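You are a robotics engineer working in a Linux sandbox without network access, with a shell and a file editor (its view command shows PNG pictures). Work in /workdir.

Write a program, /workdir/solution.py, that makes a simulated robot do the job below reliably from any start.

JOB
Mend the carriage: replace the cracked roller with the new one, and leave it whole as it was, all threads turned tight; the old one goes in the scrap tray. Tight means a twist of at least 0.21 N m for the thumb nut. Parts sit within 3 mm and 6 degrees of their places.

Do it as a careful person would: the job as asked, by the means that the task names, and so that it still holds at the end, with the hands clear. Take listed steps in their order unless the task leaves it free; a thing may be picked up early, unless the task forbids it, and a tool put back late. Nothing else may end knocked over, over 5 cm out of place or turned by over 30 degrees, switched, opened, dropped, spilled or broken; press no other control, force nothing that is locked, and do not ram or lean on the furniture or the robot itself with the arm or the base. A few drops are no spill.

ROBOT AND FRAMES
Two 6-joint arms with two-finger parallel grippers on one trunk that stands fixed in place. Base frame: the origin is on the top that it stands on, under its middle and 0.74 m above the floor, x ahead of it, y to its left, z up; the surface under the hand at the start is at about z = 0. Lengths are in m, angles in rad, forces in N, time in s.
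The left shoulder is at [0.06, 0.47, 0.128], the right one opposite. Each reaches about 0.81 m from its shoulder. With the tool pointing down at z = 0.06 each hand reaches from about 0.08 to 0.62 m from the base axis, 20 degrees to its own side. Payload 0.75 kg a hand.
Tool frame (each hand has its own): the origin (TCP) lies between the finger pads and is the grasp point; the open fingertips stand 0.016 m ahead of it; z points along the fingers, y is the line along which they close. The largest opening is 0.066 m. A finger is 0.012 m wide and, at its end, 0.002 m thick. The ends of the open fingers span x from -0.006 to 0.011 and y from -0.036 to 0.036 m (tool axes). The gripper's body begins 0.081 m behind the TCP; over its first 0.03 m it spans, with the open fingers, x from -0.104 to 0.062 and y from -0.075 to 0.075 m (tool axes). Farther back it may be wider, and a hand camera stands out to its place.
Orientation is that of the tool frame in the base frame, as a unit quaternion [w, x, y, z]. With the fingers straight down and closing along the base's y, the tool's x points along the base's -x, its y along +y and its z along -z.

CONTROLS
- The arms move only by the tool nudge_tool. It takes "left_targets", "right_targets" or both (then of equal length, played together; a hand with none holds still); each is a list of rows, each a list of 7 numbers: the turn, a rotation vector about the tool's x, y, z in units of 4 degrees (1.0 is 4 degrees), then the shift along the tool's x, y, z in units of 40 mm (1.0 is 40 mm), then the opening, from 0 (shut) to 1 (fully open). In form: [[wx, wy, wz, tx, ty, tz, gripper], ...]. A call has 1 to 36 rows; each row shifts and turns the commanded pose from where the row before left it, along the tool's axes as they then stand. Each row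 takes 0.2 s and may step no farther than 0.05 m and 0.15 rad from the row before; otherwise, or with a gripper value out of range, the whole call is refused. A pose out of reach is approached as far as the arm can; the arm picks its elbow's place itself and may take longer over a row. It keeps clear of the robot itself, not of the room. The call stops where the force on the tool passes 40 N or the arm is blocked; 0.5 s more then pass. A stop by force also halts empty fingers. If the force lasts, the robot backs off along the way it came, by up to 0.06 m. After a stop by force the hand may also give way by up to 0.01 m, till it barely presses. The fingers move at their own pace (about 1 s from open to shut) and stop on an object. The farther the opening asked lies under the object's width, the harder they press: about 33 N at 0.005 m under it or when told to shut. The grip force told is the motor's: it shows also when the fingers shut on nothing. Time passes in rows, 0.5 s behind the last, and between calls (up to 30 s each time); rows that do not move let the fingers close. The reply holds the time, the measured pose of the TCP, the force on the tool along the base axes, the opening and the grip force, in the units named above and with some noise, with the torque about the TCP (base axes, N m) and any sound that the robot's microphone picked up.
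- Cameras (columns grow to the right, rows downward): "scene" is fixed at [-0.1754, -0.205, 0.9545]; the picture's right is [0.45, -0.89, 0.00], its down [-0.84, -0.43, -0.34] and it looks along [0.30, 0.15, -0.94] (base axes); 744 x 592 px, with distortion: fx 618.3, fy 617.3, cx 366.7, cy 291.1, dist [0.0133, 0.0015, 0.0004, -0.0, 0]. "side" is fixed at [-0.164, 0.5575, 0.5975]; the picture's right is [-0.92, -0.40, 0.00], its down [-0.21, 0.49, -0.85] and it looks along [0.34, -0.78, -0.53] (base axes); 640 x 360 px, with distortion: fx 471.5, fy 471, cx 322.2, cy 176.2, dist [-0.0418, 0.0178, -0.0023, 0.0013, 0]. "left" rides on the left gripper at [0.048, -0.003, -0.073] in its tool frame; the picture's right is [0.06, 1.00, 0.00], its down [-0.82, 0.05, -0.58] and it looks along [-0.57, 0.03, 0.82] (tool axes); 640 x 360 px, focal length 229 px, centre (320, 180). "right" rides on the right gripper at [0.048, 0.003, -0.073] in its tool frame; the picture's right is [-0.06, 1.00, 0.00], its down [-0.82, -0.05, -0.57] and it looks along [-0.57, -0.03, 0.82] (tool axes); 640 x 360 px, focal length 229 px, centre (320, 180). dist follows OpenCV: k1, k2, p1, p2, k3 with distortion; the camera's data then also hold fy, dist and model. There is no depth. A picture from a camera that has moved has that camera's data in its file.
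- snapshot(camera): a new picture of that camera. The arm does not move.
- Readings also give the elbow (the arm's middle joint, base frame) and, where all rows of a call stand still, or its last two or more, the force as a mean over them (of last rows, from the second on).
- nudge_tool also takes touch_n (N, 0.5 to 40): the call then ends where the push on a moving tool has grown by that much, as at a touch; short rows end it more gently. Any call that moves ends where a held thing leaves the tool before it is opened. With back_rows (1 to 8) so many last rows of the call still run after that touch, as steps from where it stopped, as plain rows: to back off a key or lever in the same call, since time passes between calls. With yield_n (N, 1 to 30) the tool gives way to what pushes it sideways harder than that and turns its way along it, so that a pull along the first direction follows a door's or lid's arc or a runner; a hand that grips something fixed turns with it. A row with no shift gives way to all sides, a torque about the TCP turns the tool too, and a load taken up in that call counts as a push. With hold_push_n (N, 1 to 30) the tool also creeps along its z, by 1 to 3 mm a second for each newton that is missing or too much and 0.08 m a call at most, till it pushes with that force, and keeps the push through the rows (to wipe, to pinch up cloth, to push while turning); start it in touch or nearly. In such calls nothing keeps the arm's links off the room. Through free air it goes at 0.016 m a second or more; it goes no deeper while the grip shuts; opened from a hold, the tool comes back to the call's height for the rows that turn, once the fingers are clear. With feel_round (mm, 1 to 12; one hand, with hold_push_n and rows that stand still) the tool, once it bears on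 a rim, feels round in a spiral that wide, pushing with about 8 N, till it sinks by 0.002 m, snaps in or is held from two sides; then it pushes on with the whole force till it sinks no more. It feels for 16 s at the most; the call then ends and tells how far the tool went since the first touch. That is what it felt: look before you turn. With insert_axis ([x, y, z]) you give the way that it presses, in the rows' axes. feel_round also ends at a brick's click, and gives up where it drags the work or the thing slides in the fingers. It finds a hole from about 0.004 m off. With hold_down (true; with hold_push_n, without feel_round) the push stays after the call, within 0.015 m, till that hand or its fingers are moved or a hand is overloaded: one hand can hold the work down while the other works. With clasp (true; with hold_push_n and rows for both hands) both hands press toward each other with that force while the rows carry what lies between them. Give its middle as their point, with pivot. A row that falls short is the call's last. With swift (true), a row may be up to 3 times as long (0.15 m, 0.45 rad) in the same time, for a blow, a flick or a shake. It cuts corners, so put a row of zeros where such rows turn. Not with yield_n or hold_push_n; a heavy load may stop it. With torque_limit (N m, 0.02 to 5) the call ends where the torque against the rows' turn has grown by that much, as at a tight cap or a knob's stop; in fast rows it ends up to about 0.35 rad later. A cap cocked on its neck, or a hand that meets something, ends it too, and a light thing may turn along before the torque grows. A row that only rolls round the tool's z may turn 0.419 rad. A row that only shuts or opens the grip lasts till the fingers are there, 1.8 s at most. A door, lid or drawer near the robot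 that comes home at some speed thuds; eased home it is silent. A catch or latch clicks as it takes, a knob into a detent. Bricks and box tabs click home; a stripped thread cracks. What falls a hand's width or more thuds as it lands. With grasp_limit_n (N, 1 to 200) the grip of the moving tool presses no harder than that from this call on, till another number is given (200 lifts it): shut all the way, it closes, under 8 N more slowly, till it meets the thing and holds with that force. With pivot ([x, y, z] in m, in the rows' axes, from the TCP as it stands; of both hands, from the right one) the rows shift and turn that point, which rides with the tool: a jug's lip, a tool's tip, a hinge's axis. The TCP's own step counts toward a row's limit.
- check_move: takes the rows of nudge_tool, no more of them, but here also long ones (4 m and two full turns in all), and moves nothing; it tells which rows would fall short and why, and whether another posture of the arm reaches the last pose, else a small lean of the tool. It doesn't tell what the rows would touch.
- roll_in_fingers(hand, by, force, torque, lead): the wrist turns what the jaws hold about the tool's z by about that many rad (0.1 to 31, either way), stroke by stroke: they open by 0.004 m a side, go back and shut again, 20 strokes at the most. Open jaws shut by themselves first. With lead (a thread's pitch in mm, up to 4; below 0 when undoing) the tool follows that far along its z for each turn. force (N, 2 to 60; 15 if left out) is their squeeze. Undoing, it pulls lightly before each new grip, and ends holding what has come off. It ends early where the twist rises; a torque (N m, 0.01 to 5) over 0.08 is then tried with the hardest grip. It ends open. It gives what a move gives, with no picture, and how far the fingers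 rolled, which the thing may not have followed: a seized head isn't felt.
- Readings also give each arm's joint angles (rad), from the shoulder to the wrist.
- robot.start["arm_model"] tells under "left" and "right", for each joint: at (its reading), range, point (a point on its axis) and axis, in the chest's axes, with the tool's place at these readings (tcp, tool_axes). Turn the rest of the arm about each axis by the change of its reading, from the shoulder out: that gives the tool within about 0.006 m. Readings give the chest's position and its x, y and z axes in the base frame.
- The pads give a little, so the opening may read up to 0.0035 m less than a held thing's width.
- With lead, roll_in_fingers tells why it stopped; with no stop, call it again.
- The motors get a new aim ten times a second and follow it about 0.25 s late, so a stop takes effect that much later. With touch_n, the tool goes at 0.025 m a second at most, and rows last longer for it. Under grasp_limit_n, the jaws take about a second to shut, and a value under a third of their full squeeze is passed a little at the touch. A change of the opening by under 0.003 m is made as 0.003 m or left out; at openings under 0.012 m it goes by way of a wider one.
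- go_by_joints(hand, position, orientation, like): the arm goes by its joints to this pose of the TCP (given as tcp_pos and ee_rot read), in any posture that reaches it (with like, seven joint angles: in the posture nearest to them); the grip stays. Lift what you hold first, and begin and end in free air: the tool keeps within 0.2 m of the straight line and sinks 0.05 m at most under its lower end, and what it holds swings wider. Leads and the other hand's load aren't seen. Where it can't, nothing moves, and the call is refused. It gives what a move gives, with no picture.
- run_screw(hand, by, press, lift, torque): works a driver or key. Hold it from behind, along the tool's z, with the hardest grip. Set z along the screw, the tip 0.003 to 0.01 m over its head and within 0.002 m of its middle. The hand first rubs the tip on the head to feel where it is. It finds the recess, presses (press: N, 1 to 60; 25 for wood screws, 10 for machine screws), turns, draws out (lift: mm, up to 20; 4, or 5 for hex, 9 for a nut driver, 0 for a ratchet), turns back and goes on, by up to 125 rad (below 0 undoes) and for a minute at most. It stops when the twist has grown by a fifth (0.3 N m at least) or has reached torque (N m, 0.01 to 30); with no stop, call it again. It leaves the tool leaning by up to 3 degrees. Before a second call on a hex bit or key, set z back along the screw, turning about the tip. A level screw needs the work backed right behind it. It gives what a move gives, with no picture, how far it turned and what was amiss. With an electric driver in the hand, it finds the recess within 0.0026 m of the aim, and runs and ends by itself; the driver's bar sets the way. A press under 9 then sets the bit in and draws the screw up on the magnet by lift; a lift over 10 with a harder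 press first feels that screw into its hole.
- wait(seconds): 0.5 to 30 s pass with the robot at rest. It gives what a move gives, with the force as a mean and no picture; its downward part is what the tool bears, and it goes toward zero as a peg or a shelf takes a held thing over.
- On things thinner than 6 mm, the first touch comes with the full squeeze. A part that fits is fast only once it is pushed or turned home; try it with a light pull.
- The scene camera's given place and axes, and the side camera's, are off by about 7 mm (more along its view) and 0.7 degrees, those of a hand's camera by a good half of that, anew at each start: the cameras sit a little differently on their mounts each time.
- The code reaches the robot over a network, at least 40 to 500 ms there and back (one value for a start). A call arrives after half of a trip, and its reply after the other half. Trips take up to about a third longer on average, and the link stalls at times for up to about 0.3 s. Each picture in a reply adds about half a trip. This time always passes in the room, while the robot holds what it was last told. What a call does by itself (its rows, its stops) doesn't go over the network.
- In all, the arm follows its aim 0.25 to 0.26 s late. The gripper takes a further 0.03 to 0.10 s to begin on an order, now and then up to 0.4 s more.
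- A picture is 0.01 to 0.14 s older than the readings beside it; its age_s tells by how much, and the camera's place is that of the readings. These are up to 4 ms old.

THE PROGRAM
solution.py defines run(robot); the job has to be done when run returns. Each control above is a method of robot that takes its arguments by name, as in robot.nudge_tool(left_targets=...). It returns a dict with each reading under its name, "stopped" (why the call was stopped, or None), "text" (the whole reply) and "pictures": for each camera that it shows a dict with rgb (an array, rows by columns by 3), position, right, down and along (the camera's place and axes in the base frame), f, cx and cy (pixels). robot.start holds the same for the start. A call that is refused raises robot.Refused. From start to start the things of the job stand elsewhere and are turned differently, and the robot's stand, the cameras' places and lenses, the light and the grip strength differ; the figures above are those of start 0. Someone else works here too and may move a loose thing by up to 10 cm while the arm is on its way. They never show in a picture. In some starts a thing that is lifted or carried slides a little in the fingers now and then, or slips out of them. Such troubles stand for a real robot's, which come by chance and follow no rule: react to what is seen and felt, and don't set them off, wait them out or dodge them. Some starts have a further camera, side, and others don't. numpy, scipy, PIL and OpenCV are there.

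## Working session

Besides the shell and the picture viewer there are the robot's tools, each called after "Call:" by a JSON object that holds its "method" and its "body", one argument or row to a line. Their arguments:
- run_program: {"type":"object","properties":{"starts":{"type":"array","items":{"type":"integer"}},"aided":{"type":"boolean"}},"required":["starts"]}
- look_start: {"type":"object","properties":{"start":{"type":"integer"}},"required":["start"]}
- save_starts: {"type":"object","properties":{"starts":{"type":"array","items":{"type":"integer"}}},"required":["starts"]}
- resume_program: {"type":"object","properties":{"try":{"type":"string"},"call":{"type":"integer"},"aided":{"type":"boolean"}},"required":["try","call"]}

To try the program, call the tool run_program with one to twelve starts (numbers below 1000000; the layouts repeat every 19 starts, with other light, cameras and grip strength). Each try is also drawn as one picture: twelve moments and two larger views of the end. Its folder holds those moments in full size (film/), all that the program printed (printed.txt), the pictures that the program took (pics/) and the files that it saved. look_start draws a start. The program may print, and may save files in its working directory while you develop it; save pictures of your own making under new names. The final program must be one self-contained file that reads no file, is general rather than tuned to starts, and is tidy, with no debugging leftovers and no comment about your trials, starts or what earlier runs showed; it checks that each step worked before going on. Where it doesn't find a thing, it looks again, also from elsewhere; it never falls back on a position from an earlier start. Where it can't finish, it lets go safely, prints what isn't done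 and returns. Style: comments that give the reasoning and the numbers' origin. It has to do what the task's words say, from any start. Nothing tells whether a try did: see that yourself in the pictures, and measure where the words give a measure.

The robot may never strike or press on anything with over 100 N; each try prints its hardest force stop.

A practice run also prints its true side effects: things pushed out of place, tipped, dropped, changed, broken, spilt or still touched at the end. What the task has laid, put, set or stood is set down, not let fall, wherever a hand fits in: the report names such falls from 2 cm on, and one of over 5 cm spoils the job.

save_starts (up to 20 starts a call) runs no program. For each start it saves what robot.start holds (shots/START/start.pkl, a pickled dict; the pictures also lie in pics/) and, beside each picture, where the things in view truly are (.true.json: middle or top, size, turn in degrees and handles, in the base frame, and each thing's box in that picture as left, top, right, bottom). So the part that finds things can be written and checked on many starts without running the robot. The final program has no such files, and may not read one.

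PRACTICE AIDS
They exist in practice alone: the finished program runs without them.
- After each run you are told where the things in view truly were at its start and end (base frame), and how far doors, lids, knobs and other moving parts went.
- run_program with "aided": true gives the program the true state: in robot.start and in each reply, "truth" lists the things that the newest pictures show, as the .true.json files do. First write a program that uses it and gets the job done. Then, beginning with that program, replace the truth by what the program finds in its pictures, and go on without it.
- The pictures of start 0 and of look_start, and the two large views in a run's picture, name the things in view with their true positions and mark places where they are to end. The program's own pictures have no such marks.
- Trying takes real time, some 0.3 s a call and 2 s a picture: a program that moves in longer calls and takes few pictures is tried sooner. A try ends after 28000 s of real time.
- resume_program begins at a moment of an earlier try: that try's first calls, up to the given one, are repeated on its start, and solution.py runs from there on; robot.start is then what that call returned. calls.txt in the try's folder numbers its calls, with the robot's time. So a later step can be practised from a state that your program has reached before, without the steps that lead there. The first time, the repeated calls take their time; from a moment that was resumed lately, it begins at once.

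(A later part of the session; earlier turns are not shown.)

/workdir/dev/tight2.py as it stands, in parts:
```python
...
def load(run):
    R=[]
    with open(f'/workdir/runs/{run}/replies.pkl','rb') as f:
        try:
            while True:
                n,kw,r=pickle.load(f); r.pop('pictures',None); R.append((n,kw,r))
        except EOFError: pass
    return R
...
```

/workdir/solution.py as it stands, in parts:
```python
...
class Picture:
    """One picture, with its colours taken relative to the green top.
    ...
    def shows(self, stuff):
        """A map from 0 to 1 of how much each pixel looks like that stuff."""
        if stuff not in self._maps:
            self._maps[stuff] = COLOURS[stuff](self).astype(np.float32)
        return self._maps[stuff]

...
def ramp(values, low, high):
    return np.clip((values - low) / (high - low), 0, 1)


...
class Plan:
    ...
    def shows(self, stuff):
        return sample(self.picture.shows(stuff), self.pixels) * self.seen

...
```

Call:
{"method": "run_program", "body": {
  "starts": [200,201,202,203,204,205,206,207,208,209,210,211]
}}

```text
start 200: the program ran to its end; ended at 920 s after 542 calls; force stops 0; side effects: none; picture: runs/023_start200/film.png
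truly, at the start (base frame, m): roller middle [0.166, 0.1, 0.026], turned -90.0 degrees; roller middle [0.214, 0.1, 0.026], turned -90.0 degrees; roller middle [0.272, -0.041, 0.008], turned -139.0 degrees; roller middle [0.214, 0.02, 0.026], turned -90.0 degrees; cup deck middle [0.19, 0.06, 0.044], turned -90.0 degrees; rubber buffer middle [0.19, 0.13, 0.05], turned -90.0 degrees; rubber buffer middle [0.19, -0.01, 0.05], turned -90.0 degrees; thumb nut middle [0.19, 0.13, 0.065], turned -90.0 degrees; thumb nut middle [0.19, -0.01, 0.065], turned -90.0 degrees; cracked roller middle [0.166, 0.02, 0.026], turned -90.0 degrees; w scrap top [0.293, -0.305, 0.004], turned -126.0 degrees; leaflet middle [0.444, 0.186, 0.133], turned -93.0 degrees; carriage chassis middle [0.19, 0.06, 0.035], turned -90.0 degrees; scrap tray middle [0.293, -0.305, 0.013], turned -126.0 degrees
truly, at the end (base frame, m): roller middle [0.166, 0.099, 0.026], turned -91.0 degrees; roller middle [0.214, 0.099, 0.026], turned -91.0 degrees; roller middle [0.166, 0.019, 0.026], turned 132.0 degrees; roller middle [0.214, 0.019, 0.026], turned -91.0 degrees; cup deck middle [0.189, 0.06, 0.044], turned -90.0 degrees; rubber buffer middle [0.191, 0.129, 0.05], turned -92.0 degrees; rubber buffer middle [0.19, -0.009, 0.05], turned -91.0 degrees; thumb nut middle [0.19, 0.13, 0.065], turned 82.0 degrees; thumb nut middle [0.19, -0.01, 0.065], turned 12.0 degrees; cracked roller middle [0.297, -0.311, 0.012], turned -46.0 degrees; w scrap top [0.293, -0.305, 0.004], turned -126.0 degrees; scrap tray middle [0.293, -0.305, 0.013], turned -126.0 degrees; leaflet middle [0.444, 0.186, 0.133], turned -93.0 degrees; green measure body middle [0.28, -0.725, 0.048], turned -102.0 degrees; short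 sight glass middle [0.155, -0.76, 0.018], turned 90.0 degrees; carriage chassis middle [0.19, 0.06, 0.035], turned -90.0 degrees
The carriage is mended, and the cracked roller lies in the scrap tray.

start 201: the program ran to its end; ended at 834 s after 506 calls; force stops 0; side effects: none; picture: runs/023_start201/film.png
truly, at the start (base frame, m): roller middle [0.166, 0.05, 0.026], turned -90.0 degrees; roller middle [0.214, 0.05, 0.026], turned -90.0 degrees; roller middle [0.277, -0.093, 0.008], turned 71.0 degrees; roller middle [0.214, -0.03, 0.026], turned -90.0 degrees; cup deck middle [0.19, 0.01, 0.044], turned -90.0 degrees; rubber buffer middle [0.19, 0.08, 0.05], turned -90.0 degrees; rubber buffer middle [0.19, -0.06, 0.05], turned -90.0 degrees; thumb nut middle [0.19, 0.08, 0.065], turned -90.0 degrees; thumb nut middle [0.19, -0.06, 0.065], turned -90.0 degrees; cracked roller middle [0.166, -0.03, 0.026], turned -90.0 degrees; w scrap top [0.099, -0.299, 0.004], turned -122.0 degrees; leaflet middle [0.474, -0.108, 0.133], turned -80.0 degrees; carriage chassis middle [0.19, 0.01, 0.035], turned -90.0 degrees; scrap tray middle [0.099, -0.299, 0.013], turned -122.0 degrees
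truly, at the end (base frame, m): roller middle [0.167, 0.05, 0.026], turned -91.0 degrees; roller middle [0.214, 0.05, 0.026], turned -90.0 degrees; roller middle [0.166, -0.03, 0.026], turned 25.0 degrees; roller middle [0.214, -0.03, 0.026], turned -91.0 degrees; cup deck middle [0.189, 0.011, 0.044], turned -90.0 degrees; rubber buffer middle [0.191, 0.079, 0.05], turned -90.0 degrees; rubber buffer middle [0.19, -0.061, 0.05], turned -91.0 degrees; thumb nut middle [0.19, 0.08, 0.065], turned 103.0 degrees; thumb nut middle [0.19, -0.06, 0.065], turned 102.0 degrees; cracked roller middle [0.102, -0.303, 0.012], turned -30.0 degrees; w scrap top [0.099, -0.299, 0.004], turned -122.0 degrees; scrap tray middle [0.099, -0.299, 0.013], turned -122.0 degrees; leaflet middle [0.474, -0.108, 0.133], turned -80.0 degrees; short sight glass middle [0.155, -0.81, 0.018], turned 90.0 degrees
The carriage is mended, and the cracked roller lies in the scrap tray.

start 202: the program ran to its end; ended at 1000 s after 622 calls; force stops 0; side effects: none; picture: runs/023_start202/film.png
truly, at the start (base frame, m): roller middle [0.116, 0.05, 0.026], turned -90.0 degrees; roller middle [0.164, 0.05, 0.026], turned -90.0 degrees; roller middle [0.047, -0.084, 0.008], turned 75.0 degrees; roller middle [0.164, -0.03, 0.026], turned -90.0 degrees; cup deck middle [0.14, 0.01, 0.044], turned -90.0 degrees; rubber buffer middle [0.14, 0.08, 0.05], turned -90.0 degrees; rubber buffer middle [0.14, -0.06, 0.05], turned -90.0 degrees; thumb nut middle [0.14, 0.08, 0.065], turned -90.0 degrees; thumb nut middle [0.14, -0.06, 0.065], turned -90.0 degrees; cracked roller middle [0.116, -0.03, 0.026], turned -90.0 degrees; w scrap top [0.181, -0.231, 0.004], turned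 -80.0 degrees; leaflet middle [0.337, 0.128, 0.133], turned -90.0 degrees; carriage chassis middle [0.14, 0.01, 0.035], turned -90.0 degrees; scrap tray middle [0.181, -0.231, 0.013], turned -80.0 degrees
truly, at the end (base frame, m): roller middle [0.116, 0.05, 0.026], turned -91.0 degrees; roller middle [0.164, 0.05, 0.026], turned -91.0 degrees; roller middle [0.116, -0.03, 0.026], turned -136.0 degrees; roller middle [0.164, -0.03, 0.026], turned -89.0 degrees; cup deck middle [0.14, 0.01, 0.044], turned -91.0 degrees; rubber buffer middle [0.14, 0.08, 0.05], turned -90.0 degrees; rubber buffer middle [0.139, -0.06, 0.05], turned -76.0 degrees; thumb nut middle [0.14, 0.08, 0.065], turned 87.0 degrees; thumb nut middle [0.14, -0.06, 0.065], turned -144.0 degrees; cracked roller middle [0.183, -0.23, 0.012], turned -165.0 degrees; w scrap top [0.181, -0.231, 0.004], turned -80.0 degrees; scrap tray middle [0.181, -0.231, 0.013], turned -80.0 degrees; leaflet middle [0.337, 0.128, 0.133], turned -90.0 degrees; green measure body middle [0.23, -0.775, 0.048], turned -102.0 degrees
The carriage is mended, and the cracked roller lies in the scrap tray.

start 203: the program ran to its end; ended at 971 s after 520 calls; force stops 0; side effects: none; picture: runs/023_start203/film.png
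truly, at the start (base frame, m): roller middle [0.166, 0.1, 0.026], turned -90.0 degrees; roller middle [0.214, 0.1, 0.026], turned -90.0 degrees; roller middle [0.316, 0.182, 0.008], turned -26.0 degrees; roller middle [0.214, 0.02, 0.026], turned -90.0 degrees; cup deck middle [0.19, 0.06, 0.044], turned -90.0 degrees; rubber buffer middle [0.19, 0.13, 0.05], turned -90.0 degrees; rubber buffer middle [0.19, -0.01, 0.05], turned -90.0 degrees; thumb nut middle [0.19, 0.13, 0.065], turned -90.0 degrees; thumb nut middle [0.19, -0.01, 0.065], turned -90.0 degrees; cracked roller middle [0.166, 0.02, 0.026], turned -90.0 degrees; w scrap top [0.224, -0.18, 0.004], turned 0.0 degrees; leaflet middle [0.516, 0.062, 0.133], turned -88.0 degrees; scrap tray middle [0.224, -0.18, 0.013], turned 0.0 degrees; carriage chassis middle [0.19, 0.06, 0.035], turned -90.0 degrees
truly, at the end (base frame, m): roller middle [0.166, 0.101, 0.026], turned -91.0 degrees; roller middle [0.214, 0.1, 0.026], turned -90.0 degrees; roller middle [0.166, 0.02, 0.026], turned -27.0 degrees; roller middle [0.214, 0.02, 0.026], turned -90.0 degrees; cup deck middle [0.19, 0.06, 0.044], turned -91.0 degrees; rubber buffer middle [0.19, 0.13, 0.05], turned -89.0 degrees; rubber buffer middle [0.19, -0.009, 0.05], turned -89.0 degrees; thumb nut middle [0.19, 0.13, 0.065], turned 83.0 degrees; thumb nut middle [0.19, -0.01, 0.065], turned 50.0 degrees; cracked roller middle [0.225, -0.181, 0.012], turned -90.0 degrees; w scrap top [0.224, -0.179, 0.004], turned 0.0 degrees; scrap tray middle [0.224, -0.179, 0.013], turned 0.0 degrees; carriage chassis middle [0.19, 0.06, 0.035], turned -90.0 degrees
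The carriage is mended, and the cracked roller lies in the scrap tray.

start 204: the program ran to its end; ended at 929 s after 539 calls; force stops 0; side effects: none; picture: runs/023_start204/film.png
truly, at the start (base frame, m): roller middle [0.166, 0.0, 0.026], turned -90.0 degrees; roller middle [0.214, 0.0, 0.026], turned -90.0 degrees; roller middle [0.3, -0.068, 0.008], turned -153.0 degrees; roller middle [0.214, -0.08, 0.026], turned -90.0 degrees; cup deck middle [0.19, -0.04, 0.044], turned -90.0 degrees; rubber buffer middle [0.19, 0.03, 0.05], turned -90.0 degrees; rubber buffer middle [0.19, -0.11, 0.05], turned -90.0 degrees; thumb nut middle [0.19, 0.03, 0.065], turned -90.0 degrees; thumb nut middle [0.19, -0.11, 0.065], turned -90.0 degrees; cracked roller middle [0.166, -0.08, 0.026], turned -90.0 degrees; w scrap top [0.129, -0.244, 0.004], turned 74.0 degrees; leaflet middle [0.501, -0.107, 0.133], turned -95.0 degrees; scrap tray middle [0.129, -0.244, 0.013], turned 74.0 degrees
truly, at the end (base frame, m): roller middle [0.167, 0.0, 0.026], turned -90.0 degrees; roller middle [0.214, 0.0, 0.026], turned -90.0 degrees; roller middle [0.166, -0.08, 0.026], turned -124.0 degrees; roller middle [0.214, -0.08, 0.026], turned -90.0 degrees; cup deck middle [0.191, -0.04, 0.044], turned -90.0 degrees; rubber buffer middle [0.191, 0.029, 0.05], turned -74.0 degrees; rubber buffer middle [0.19, -0.11, 0.05], turned -103.0 degrees; thumb nut middle [0.19, 0.03, 0.065], turned 61.0 degrees; thumb nut middle [0.19, -0.11, 0.065], turned 101.0 degrees; cracked roller middle [0.132, -0.246, 0.012], turned -29.0 degrees; w scrap top [0.129, -0.244, 0.004], turned 74.0 degrees; scrap tray middle [0.129, -0.244, 0.013], turned 74.0 degrees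; leaflet middle [0.501, -0.107, 0.133], turned -95.0 degrees; carriage chassis middle [0.19, -0.04, 0.035], turned -90.0 degrees
The carriage is mended, and the cracked roller lies in the scrap tray.

start 205: the program ran to its end; ended at 886 s after 522 calls; force stops 0; side effects: none; picture: runs/023_start205/film.png
truly, at the start (base frame, m): roller middle [0.166, 0.0, 0.026], turned -90.0 degrees; roller middle [0.214, 0.0, 0.026], turned -90.0 degrees; roller middle [0.016, -0.139, 0.008], turned 154.0 degrees; roller middle [0.214, -0.08, 0.026], turned -90.0 degrees; cup deck middle [0.19, -0.04, 0.044], turned -90.0 degrees; rubber buffer middle [0.19, 0.03, 0.05], turned -90.0 degrees; rubber buffer middle [0.19, -0.11, 0.05], turned -90.0 degrees; thumb nut middle [0.19, 0.03, 0.065], turned -90.0 degrees; thumb nut middle [0.19, -0.11, 0.065], turned -90.0 degrees; cracked roller middle [0.166, -0.08, 0.026], turned -90.0 degrees; w scrap top [0.061, -0.267, 0.004], turned 84.0 degrees; scrap tray middle [0.061, -0.267, 0.013], turned 84.0 degrees; leaflet middle [0.416, -0.024, 0.133], turned -90.0 degrees; carriage chassis middle [0.19, -0.04, 0.035], turned -90.0 degrees
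truly, at the end (base frame, m): roller middle [0.166, 0.0, 0.026], turned -97.0 degrees; roller middle [0.214, 0.0, 0.026], turned -93.0 degrees; roller middle [0.166, -0.08, 0.026], turned -15.0 degrees; roller middle [0.214, -0.081, 0.026], turned -92.0 degrees; cup deck middle [0.19, -0.041, 0.044], turned -91.0 degrees; rubber buffer middle [0.191, 0.029, 0.05], turned -92.0 degrees; rubber buffer middle [0.189, -0.11, 0.05], turned -88.0 degrees; thumb nut middle [0.19, 0.03, 0.065], turned 88.0 degrees; thumb nut middle [0.19, -0.11, 0.065], turned 93.0 degrees; cracked roller middle [0.064, -0.269, 0.012], turned -165.0 degrees; w scrap top [0.061, -0.267, 0.004], turned 84.0 degrees; scrap tray middle [0.061, -0.267, 0.013], turned 84.0 degrees; carriage chassis middle [0.19, -0.04, 0.035], turned -90.0 degrees; leaflet middle [0.416, -0.024, 0.133], turned -90.0 degrees
the left thumb nut is not where it was; trying again
The carriage is mended, and the cracked roller lies in the scrap tray.

start 206: the program ran to its end; ended at 957 s after 568 calls; force stops 0; side effects: none; picture: runs/023_start206/film.png
truly, at the start (base frame, m): roller middle [0.166, 0.1, 0.026], turned -90.0 degrees; roller middle [0.214, 0.1, 0.026], turned -90.0 degrees; roller middle [0.092, -0.121, 0.008], turned -180.0 degrees; roller middle [0.214, 0.02, 0.026], turned -90.0 degrees; cup deck middle [0.19, 0.06, 0.044], turned -90.0 degrees; rubber buffer middle [0.19, 0.13, 0.05], turned -90.0 degrees; rubber buffer middle [0.19, -0.01, 0.05], turned -90.0 degrees; thumb nut middle [0.19, 0.13, 0.065], turned -90.0 degrees; thumb nut middle [0.19, -0.01, 0.065], turned -90.0 degrees; cracked roller middle [0.166, 0.02, 0.026], turned -90.0 degrees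; w scrap top [0.244, -0.176, 0.004], turned 126.0 degrees; leaflet middle [0.46, -0.038, 0.133], turned -94.0 degrees; scrap tray middle [0.244, -0.176, 0.013], turned 126.0 degrees; carriage chassis middle [0.19, 0.06, 0.035], turned -90.0 degrees
truly, at the end (base frame, m): roller middle [0.166, 0.1, 0.026], turned -89.0 degrees; roller middle [0.214, 0.1, 0.026], turned -91.0 degrees; roller middle [0.166, 0.02, 0.026], turned -148.0 degrees; roller middle [0.213, 0.02, 0.026], turned -90.0 degrees; cup deck middle [0.19, 0.06, 0.044], turned -91.0 degrees; rubber buffer middle [0.191, 0.13, 0.05], turned -92.0 degrees; rubber buffer middle [0.189, -0.01, 0.05], turned -91.0 degrees; thumb nut middle [0.19, 0.13, 0.065], turned 78.0 degrees; thumb nut middle [0.19, -0.01, 0.065], turned 2.0 degrees; cracked roller middle [0.246, -0.173, 0.012], turned -165.0 degrees; w scrap top [0.244, -0.176, 0.004], turned 126.0 degrees; scrap tray middle [0.244, -0.176, 0.013], turned 126.0 degrees; green measure body middle [0.28, -0.725, 0.048], turned -102.0 degrees; short sight glass middle [0.155, -0.76, 0.018], turned 90.0 degrees; carriage chassis middle [0.19, 0.06, 0.035], turned -90.0 degrees; red measure body middle [0.28, -0.815, 0.042], turned -82.0 degrees
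The carriage is mended, and the cracked roller lies in the scrap tray.

start 207: the program ran to its end; ended at 967 s after 565 calls; force stops 0; side effects: none; picture: runs/023_start207/film.png
truly, at the start (base frame, m): roller middle [0.116, 0.0, 0.026], turned -90.0 degrees; roller middle [0.164, 0.0, 0.026], turned -90.0 degrees; roller middle [0.112, -0.251, 0.008], turned -39.0 degrees; roller middle [0.164, -0.08, 0.026], turned -90.0 degrees; cup deck middle [0.14, -0.04, 0.044], turned -90.0 degrees; rubber buffer middle [0.14, 0.03, 0.05], turned -90.0 degrees; rubber buffer middle [0.14, -0.11, 0.05], turned -90.0 degrees; thumb nut middle [0.14, 0.03, 0.065], turned -90.0 degrees; thumb nut middle [0.14, -0.11, 0.065], turned -90.0 degrees; cracked roller middle [0.116, -0.08, 0.026], turned -90.0 degrees; w scrap top [0.243, -0.29, 0.004], turned -113.0 degrees; scrap tray middle [0.243, -0.29, 0.013], turned -113.0 degrees; leaflet middle [0.417, 0.077, 0.133], turned -85.0 degrees
truly, at the end (base frame, m): roller middle [0.116, 0.0, 0.026], turned -90.0 degrees; roller middle [0.164, -0.001, 0.026], turned -90.0 degrees; roller middle [0.116, -0.08, 0.026], turned -40.0 degrees; roller middle [0.164, -0.08, 0.026], turned -90.0 degrees; cup deck middle [0.14, -0.041, 0.044], turned -91.0 degrees; rubber buffer middle [0.141, 0.03, 0.05], turned -93.0 degrees; rubber buffer middle [0.139, -0.111, 0.05], turned -92.0 degrees; thumb nut middle [0.14, 0.03, 0.065], turned -89.0 degrees; thumb nut middle [0.14, -0.11, 0.065], turned 40.0 degrees; cracked roller middle [0.244, -0.293, 0.012], turned -29.0 degrees; w scrap top [0.243, -0.29, 0.004], turned -113.0 degrees; scrap tray middle [0.243, -0.29, 0.013], turned -113.0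 degrees; leaflet middle [0.417, 0.077, 0.133], turned -85.0 degrees; green measure body middle [0.23, -0.825, 0.048], turned -102.0 degrees; carriage chassis middle [0.14, -0.04, 0.035], turned -90.0 degrees
The carriage is mended, and the cracked roller lies in the scrap tray.

start 208: the program ran to its end; ended at 685 s after 308 calls; force stops 0; side effects: none; picture: runs/023_start208/film.png
truly, at the start (base frame, m): roller middle [0.166, 0.1, 0.026], turned -90.0 degrees; roller middle [0.214, 0.1, 0.026], turned -90.0 degrees; roller middle [0.081, -0.168, 0.008], turned -70.0 degrees; roller middle [0.214, 0.02, 0.026], turned -90.0 degrees; cup deck middle [0.19, 0.06, 0.044], turned -90.0 degrees; rubber buffer middle [0.19, 0.13, 0.05], turned -90.0 degrees; rubber buffer middle [0.19, -0.01, 0.05], turned -90.0 degrees; thumb nut middle [0.19, 0.13, 0.065], turned -90.0 degrees; thumb nut middle [0.19, -0.01, 0.065], turned -90.0 degrees; cracked roller middle [0.166, 0.02, 0.026], turned -90.0 degrees; w scrap top [0.215, -0.254, 0.004], turned -94.0 degrees; leaflet middle [0.43, 0.164, 0.133], turned -70.0 degrees; carriage chassis middle [0.19, 0.06, 0.035], turned -90.0 degrees; scrap tray middle [0.215, -0.254, 0.013], turned -94.0 degrees
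truly, at the end (base frame, m): roller middle [0.166, 0.1, 0.026], turned -90.0 degrees; roller middle [0.214, 0.1, 0.026], turned -90.0 degrees; roller middle [0.081, -0.168, 0.008], turned -70.0 degrees; roller middle [0.214, 0.02, 0.026], turned -90.0 degrees; cup deck middle [0.19, 0.06, 0.044], turned -90.0 degrees; rubber buffer middle [0.19, 0.13, 0.05], turned -90.0 degrees; rubber buffer middle [0.19, -0.01, 0.05], turned -90.0 degrees; thumb nut middle [0.19, 0.13, 0.065], turned -90.0 degrees; thumb nut middle [0.077, -0.014, 0.008], turned -155.0 degrees; cracked roller middle [0.166, 0.02, 0.026], turned -90.0 degrees; w scrap top [0.215, -0.254, 0.004], turned -94.0 degrees; scrap tray middle [0.215, -0.254, 0.013], turned -94.0 degrees; leaflet middle [0.43, 0.164, 0.133], turned -70.0 degrees; green measure body middle [0.28, -0.725, 0.048], turned -102.0 degrees; short sight glass middle [0.155, -0.76, 0.018], turned 90.0 degrees; carriage chassis middle [0.19, 0.06, 0.035], turned -90.0 degrees
the right thumb nut slipped out of the fingers; trying again
the right arm was stopped: right hand out of reach, approached as far as the arm can; trying again
the right thumb nut is not where it was; trying again
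the right thumb nut is not where it was; trying again
the right thumb nut is not where it was; trying again
the right thumb nut is not where it was; trying again
the right thumb nut is not where it was; trying again
the right thumb nut is not where it was; trying again
the right thumb nut is not where it was; trying again
the right thumb nut is not where it was; trying again
the right thumb nut is not where it was; trying again
the right thumb nut is not where it was; trying again
the right thumb nut is not where it was; trying again
the right thumb nut is not where it was; trying again
the right thumb nut is not where it was; trying again
the right thumb nut is not where it was; trying again
the right thumb nut is not where it was; trying again
the right thumb nut is not where it was; trying again
the right thumb nut is not where it was; trying again
the right thumb nut is not where it was; trying again
Not done: taking off the right thumb nut and buffer, and all that follows; the right thumb nut got away too often.

start 209: the program ran to its end; ended at 921 s after 576 calls; force stops 0; side effects: none; picture: runs/023_start209/film.png
truly, at the start (base frame, m): roller middle [0.166, 0.1, 0.026], turned -90.0 degrees; roller middle [0.214, 0.1, 0.026], turned -90.0 degrees; roller middle [0.13, -0.077, 0.008], turned -24.0 degrees; roller middle [0.214, 0.02, 0.026], turned -90.0 degrees; cup deck middle [0.19, 0.06, 0.044], turned -90.0 degrees; rubber buffer middle [0.19, 0.13, 0.05], turned -90.0 degrees; rubber buffer middle [0.19, -0.01, 0.05], turned -90.0 degrees; thumb nut middle [0.19, 0.13, 0.065], turned -90.0 degrees; thumb nut middle [0.19, -0.01, 0.065], turned -90.0 degrees; cracked roller middle [0.166, 0.02, 0.026], turned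 -90.0 degrees; w scrap top [0.105, -0.311, 0.004], turned -115.0 degrees; leaflet middle [0.416, 0.025, 0.133], turned -93.0 degrees; carriage chassis middle [0.19, 0.06, 0.035], turned -90.0 degrees; scrap tray middle [0.105, -0.311, 0.013], turned -115.0 degrees
truly, at the end (base frame, m): roller middle [0.167, 0.101, 0.026], turned -87.0 degrees; roller middle [0.215, 0.1, 0.026], turned -90.0 degrees; roller middle [0.165, 0.02, 0.026], turned 9.0 degrees; roller middle [0.214, 0.02, 0.026], turned -89.0 degrees; cup deck middle [0.191, 0.06, 0.044], turned -91.0 degrees; rubber buffer middle [0.191, 0.13, 0.05], turned -89.0 degrees; rubber buffer middle [0.19, -0.009, 0.05], turned -89.0 degrees; thumb nut middle [0.19, 0.13, 0.065], turned -15.0 degrees; thumb nut middle [0.19, -0.01, 0.065], turned 86.0 degrees; cracked roller middle [0.108, -0.309, 0.012], turned -31.0 degrees; w scrap top [0.105, -0.311, 0.004], turned -115.0 degrees; scrap tray middle [0.105, -0.311, 0.013], turned -115.0 degrees; green measure body middle [0.28, -0.725, 0.048], turned -102.0 degrees; short sight glass middle [0.155, -0.76, 0.018], turned 90.0 degrees; carriage chassis middle [0.19, 0.06, 0.035], turned -90.0 degrees; red measure body middle [0.28, -0.815, 0.042], turned -82.0 degrees
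The carriage is mended, and the cracked roller lies in the scrap tray.

start 210: the program ran to its end; ended at 846 s after 506 calls; force stops 0; side effects: none; picture: runs/023_start210/film.png
truly, at the start (base frame, m): roller middle [0.166, 0.1, 0.026], turned -90.0 degrees; roller middle [0.214, 0.1, 0.026], turned -90.0 degrees; roller middle [0.252, -0.097, 0.008], turned -123.0 degrees; roller middle [0.214, 0.02, 0.026], turned -90.0 degrees; cup deck middle [0.19, 0.06, 0.044], turned -90.0 degrees; rubber buffer middle [0.19, 0.13, 0.05], turned -90.0 degrees; rubber buffer middle [0.19, -0.01, 0.05], turned -90.0 degrees; thumb nut middle [0.19, 0.13, 0.065], turned -90.0 degrees; thumb nut middle [0.19, -0.01, 0.065], turned -90.0 degrees; cracked roller middle [0.166, 0.02, 0.026], turned -90.0 degrees; w scrap top [0.288, -0.245, 0.004], turned -67.0 degrees; leaflet middle [0.46, 0.122, 0.133], turned -74.0 degrees; scrap tray middle [0.288, -0.245, 0.013], turned -67.0 degrees; carriage chassis middle [0.19, 0.06, 0.035], turned -90.0 degrees
truly, at the end (base frame, m): roller middle [0.166, 0.1, 0.026], turned -90.0 degrees; roller middle [0.214, 0.1, 0.026], turned -89.0 degrees; roller middle [0.166, 0.021, 0.026], turned -124.0 degrees; roller middle [0.214, 0.02, 0.026], turned -90.0 degrees; cup deck middle [0.19, 0.059, 0.044], turned -90.0 degrees; rubber buffer middle [0.191, 0.13, 0.05], turned -90.0 degrees; rubber buffer middle [0.19, -0.01, 0.05], turned -90.0 degrees; thumb nut middle [0.19, 0.13, 0.065], turned 95.0 degrees; thumb nut middle [0.19, -0.01, 0.065], turned 85.0 degrees; cracked roller middle [0.29, -0.247, 0.012], turned -150.0 degrees; w scrap top [0.288, -0.245, 0.004], turned -67.0 degrees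; scrap tray middle [0.288, -0.245, 0.013], turned -67.0 degrees; leaflet middle [0.46, 0.122, 0.133], turned -74.0 degrees; carriage chassis middle [0.19, 0.06, 0.035], turned -90.0 degrees
The carriage is mended, and the cracked roller lies in the scrap tray.

start 211: the program ran to its end; ended at 922 s after 549 calls; force stops 0; side effects: none; picture: runs/023_start211/film.png
truly, at the start (base frame, m): roller middle [0.166, 0.1, 0.026], turned -90.0 degrees; roller middle [0.214, 0.1, 0.026], turned -90.0 degrees; roller middle [0.134, -0.087, 0.008], turned -109.0 degrees; roller middle [0.214, 0.02, 0.026], turned -90.0 degrees; cup deck middle [0.19, 0.06, 0.044], turned -90.0 degrees; rubber buffer middle [0.19, 0.13, 0.05], turned -90.0 degrees; rubber buffer middle [0.19, -0.01, 0.05], turned -90.0 degrees; thumb nut middle [0.19, 0.13, 0.065], turned -90.0 degrees; thumb nut middle [0.19, -0.01, 0.065], turned -90.0 degrees; cracked roller middle [0.166, 0.02, 0.026], turned -90.0 degrees; w scrap top [0.064, -0.232, 0.004], turned -61.0 degrees; leaflet middle [0.496, 0.018, 0.133], turned -98.0 degrees; carriage chassis middle [0.19, 0.06, 0.035], turned -90.0 degrees; scrap tray middle [0.064, -0.232, 0.013], turned -61.0 degrees
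truly, at the end (base frame, m): roller middle [0.166, 0.1, 0.026], turned -94.0 degrees; roller middle [0.214, 0.1, 0.026], turned -93.0 degrees; roller middle [0.166, 0.021, 0.026], turned -95.0 degrees; roller middle [0.214, 0.02, 0.026], turned -91.0 degrees; cup deck middle [0.19, 0.06, 0.044], turned -91.0 degrees; rubber buffer middle [0.19, 0.13, 0.05], turned -75.0 degrees; rubber buffer middle [0.189, -0.01, 0.05], turned -65.0 degrees; thumb nut middle [0.19, 0.13, 0.065], turned 82.0 degrees; thumb nut middle [0.19, -0.01, 0.065], turned 57.0 degrees; cracked roller middle [0.066, -0.229, 0.012], turned -136.0 degrees; w scrap top [0.064, -0.232, 0.004], turned -61.0 degrees; scrap tray middle [0.064, -0.232, 0.013], turned -61.0 degrees; green measure body middle [0.28, -0.725, 0.048], turned -102.0 degrees; short sight glass middle [0.155, -0.76, 0.018], turned 90.0 degrees; carriage chassis middle [0.19, 0.06, 0.035], turned -90.0 degrees; red measure body middle [0.28, -0.815, 0.042], turned -82.0 degrees
The carriage is mended, and the cracked roller lies in the scrap tray.
```

```bash
cd /workdir && ls runs/023_start208 runs/023_start208/pics | head -90 | tr '\n' ' '; sed -n 75,135p runs/023_start208/calls.txt | tr '\n' ';'
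```

```text
runs/023_start208: calls.txt film film.png pics printed.txt solution.py  runs/023_start208/pics: 000_left.json 000_left.png 000_right.json 000_right.png 000_scene.json 000_scene.png 000_side.json 000_side.png 004_scene.json 004_scene.png 008_left.json 008_left.png 012_left.json 012_left.png 019_right.json 019_right.png 023_right.json 023_right.png 027_scene.json 027_scene.png 031_right.json 031_right.png 035_right.json 035_right.png 039_right.json 039_right.png 103_right.json 103_right.png 107_right.json 107_right.png 116_right.json 116_right.png 122_right.json 122_right.png 126_scene.json 126_scene.png 129_right.json 129_right.png 133_right.json 133_right.png 142_right.json 142_right.png 147_scene.json 147_scene.png 150_right.json 150_right.png 154_right.json 154_right.png 159_scene.json 159_scene.png 162_right.json 162_right.png 166_right.json 166_right.png 171_scene.json 171_scene.png 174_right.json 174_right.png 178_right.json 178_right.png 183_scene.json 183_scene.png 186_right.json 186_right.png 189_right.json 189_right.png 195_scene.json 195_scene.png 198_right.json 198_right.png 201_right.json 201_right.png 207_scene.json 207_scene.png 210_right.json 210_right.png 213_right.json 213_right.png 219_scene.json 219_scene.png 222_right.json 75 162.7 s nudge_tool;76 165.8 s nudge_tool;77 166.8 s nudge_tool;78 167.8 s nudge_tool;79 174.3 s nudge_tool;80 175.4 s nudge_tool;81 175.5 s snapshot;82 177.3 s nudge_tool;83 178.4 s nudge_tool;84 178.5 s snapshot;85 179.8 s nudge_tool;86 180.8 s nudge_tool;87 181.8 s nudge_tool;88 184.0 s nudge_tool;89 184.9 s nudge_tool;90 185.9 s nudge_tool;91 187.7 s nudge_tool;92 187.7 s snapshot;93 190.5 s nudge_tool;94 192.1 s nudge_tool;95 193.9 s nudge_tool;96 195.3 s nudge_tool;97 196.4 s nudge_tool;98 196.5 s snapshot;99 201.4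 s nudge_tool;100 202.6 s nudge_tool;101 202.6 s snapshot;102 208.2 s nudge_tool;103 209.3 s nudge_tool;104 209.4 s snapshot;105 219.2 s nudge_tool;106 220.8 s nudge_tool;107 220.9 s snapshot;108 223.5 s nudge_tool;109 225.2 s nudge_tool;110 226.0 s nudge_tool;111 227.0 s nudge_tool;112 228.8 s nudge_tool;113 235.5 s nudge_tool;114 236.9 s nudge_tool;115 236.9 s snapshot;116 238.2 s nudge_tool;117 239.9 s nudge_tool;118 245.1 s nudge_tool;119 246.2 s nudge_tool;120 246.3 s snapshot;121 252.0 s nudge_tool;122 253.2 s nudge_tool;123 253.2 s snapshot;124 260.4 s nudge_tool;125 261.9 s nudge_tool;126 262.0 s snapshot;127 264.6 s nudge_tool;128 266.4 s nudge_tool;129 271.6 s nudge_tool;130 272.7 s nudge_tool;131 272.8 s snapshot;132 278.5 s nudge_tool;133 279.7 s nudge_tool;134 279.7 s snapshot;135 286.8 s nudge_tool;
```

View /workdir/runs/023_start208/film.png

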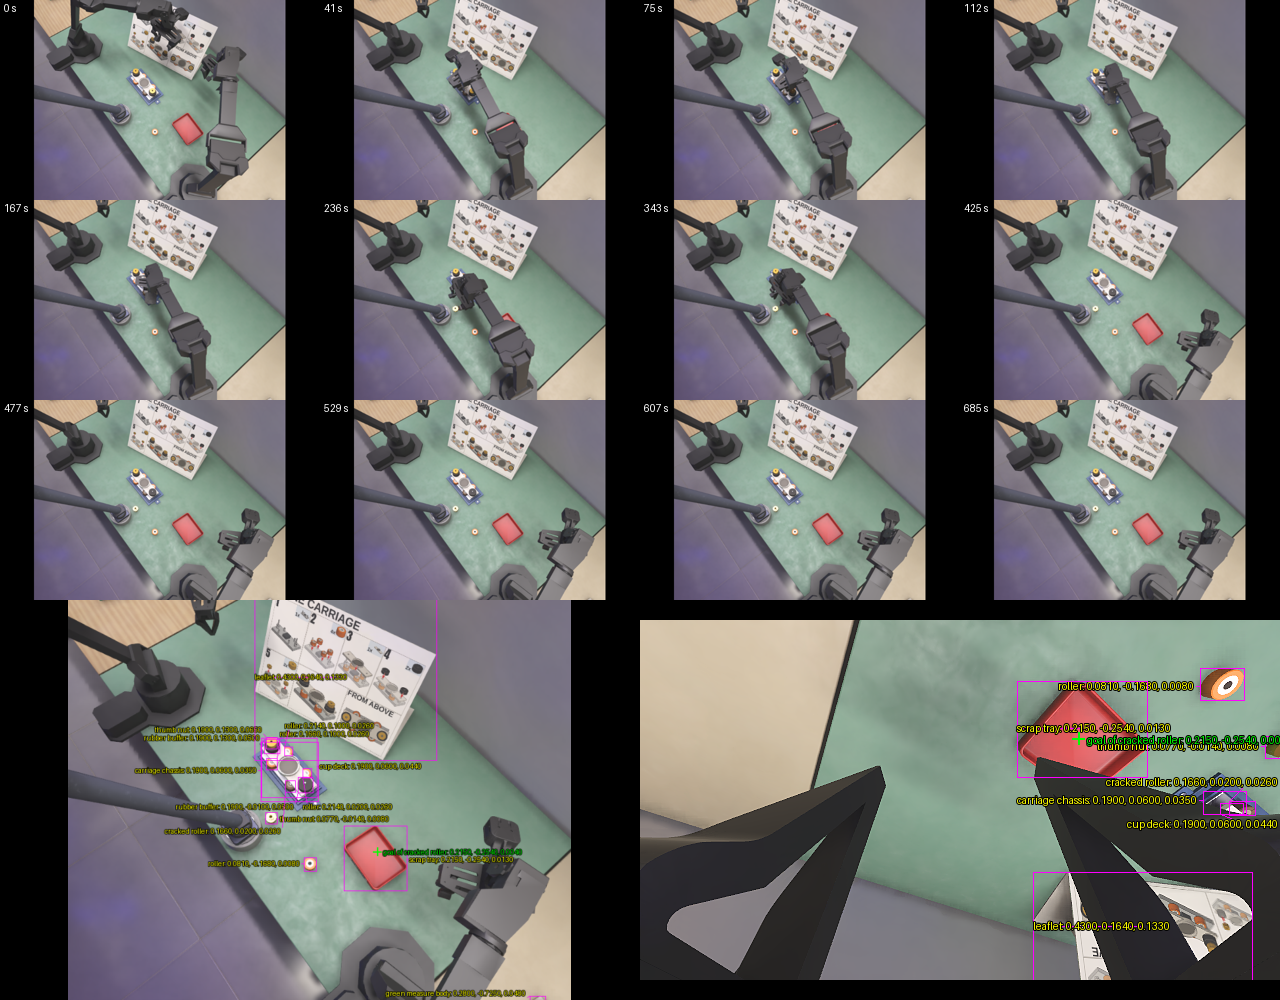

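```bash
cd /workdir && python3 - <<'EOF'
import cv2,numpy as np
d='runs/023_start208/pics/'
n=['122_right','129_right','133_right','142_right','150_right','154_right']
ims=[cv2.putText(cv2.imread(d+k+'.png'),k,(5,20),0,0.6,(0,255,255),1) for k in n]
cv2.imwrite('view/a.png',np.vstack([np.hstack(ims[i:i+2]) for i in (0,2,4)]))
EOF
cat runs/023_start208/pics/154_right.json
```

```text
{"position": [0.07, -0.0102, 0.1473], "right": [0.0736, 0.9971, -0.0167], "down": [0.9527, -0.0654, 0.2968], "along": [0.2949, -0.0377, -0.9548], "f": 229.3, "cx": 320.0, "cy": 180.0, "age_s": 0.051}
```

View /workdir/view/a.png

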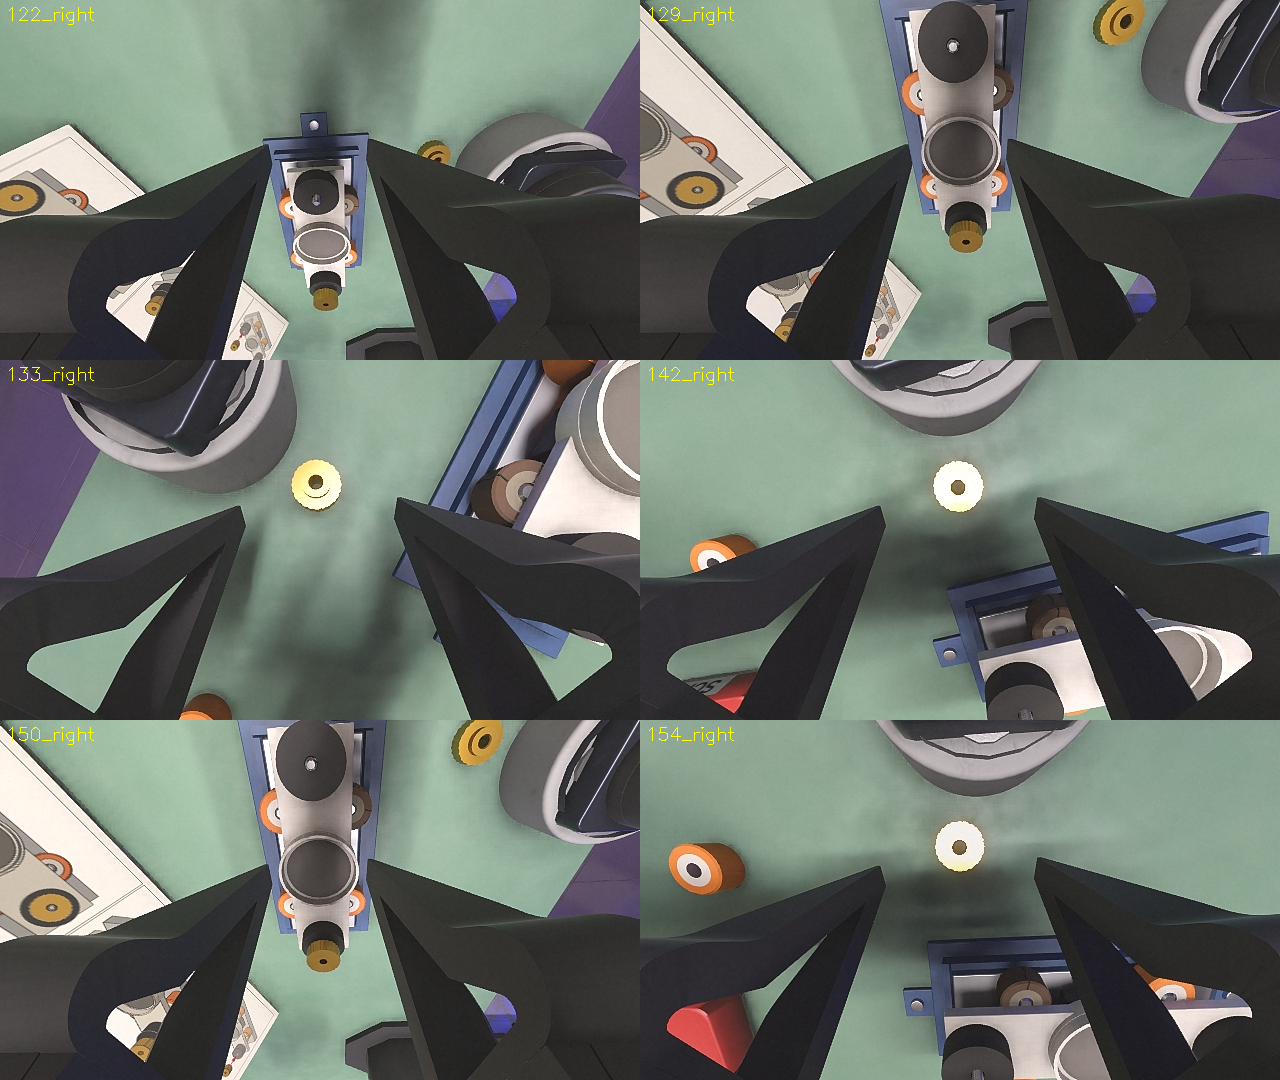

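```bash
cd /workdir && cat > /tmp/gl.py <<'EOF'
import sys,json,cv2,numpy as np
sys.path.insert(0,'/workdir')
import solution as S
from PIL import Image
d='runs/023_start208/pics/'
rows=[]
for k in ['133_right','142_right','154_right']:
    j=json.load(open(d+k+'.json')); j['rgb']=np.array(Image.open(d+k+'.png').convert('RGB')); p=S.Picture(j)
    b=p.shows('brass'); 
    print(k,[tuple(j['rgb'][y,x]) for x,y in ((305,125),(318,140),(330,115),(520,300),(450,345))])
    burnt=S.ramp(p.rgb[...,:2].min(-1),235,250)
    new=np.maximum(b,burnt*cv2.dilate(cv2.blur(b,(3,3)),np.ones((21,21),np.uint8)))
    rows.append(np.hstack([np.dstack([b,burnt,b])*255,np.dstack([new]*3)*255]))
cv2.imwrite('view/a.png',np.vstack(rows))
EOF
python3 /tmp/gl.py
```

```text
133_right [(np.uint8(255), np.uint8(255), np.uint8(179)), (np.uint8(255), np.uint8(253), np.uint8(220)), (np.uint8(255), np.uint8(254), np.uint8(211)), (np.uint8(39), np.uint8(38), np.uint8(37)), (np.uint8(151), np.uint8(174), np.uint8(153))]
142_right [(np.uint8(254), np.uint8(253), np.uint8(250)), (np.uint8(255), np.uint8(255), np.uint8(250)), (np.uint8(255), np.uint8(254), np.uint8(250)), (np.uint8(36), np.uint8(34), np.uint8(41)), (np.uint8(255), np.uint8(248), np.uint8(243))]
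154_right [(np.uint8(244), np.uint8(240), np.uint8(237)), (np.uint8(244), np.uint8(239), np.uint8(225)), (np.uint8(245), np.uint8(240), np.uint8(236)), (np.uint8(31), np.uint8(30), np.uint8(37)), (np.uint8(146), np.uint8(135), np.uint8(128))][ WARN:0@1.170] global loadsave.cpp:1063 imwrite_ Unsupported depth image for selected encoder is fallbacked to CV_8U.
```

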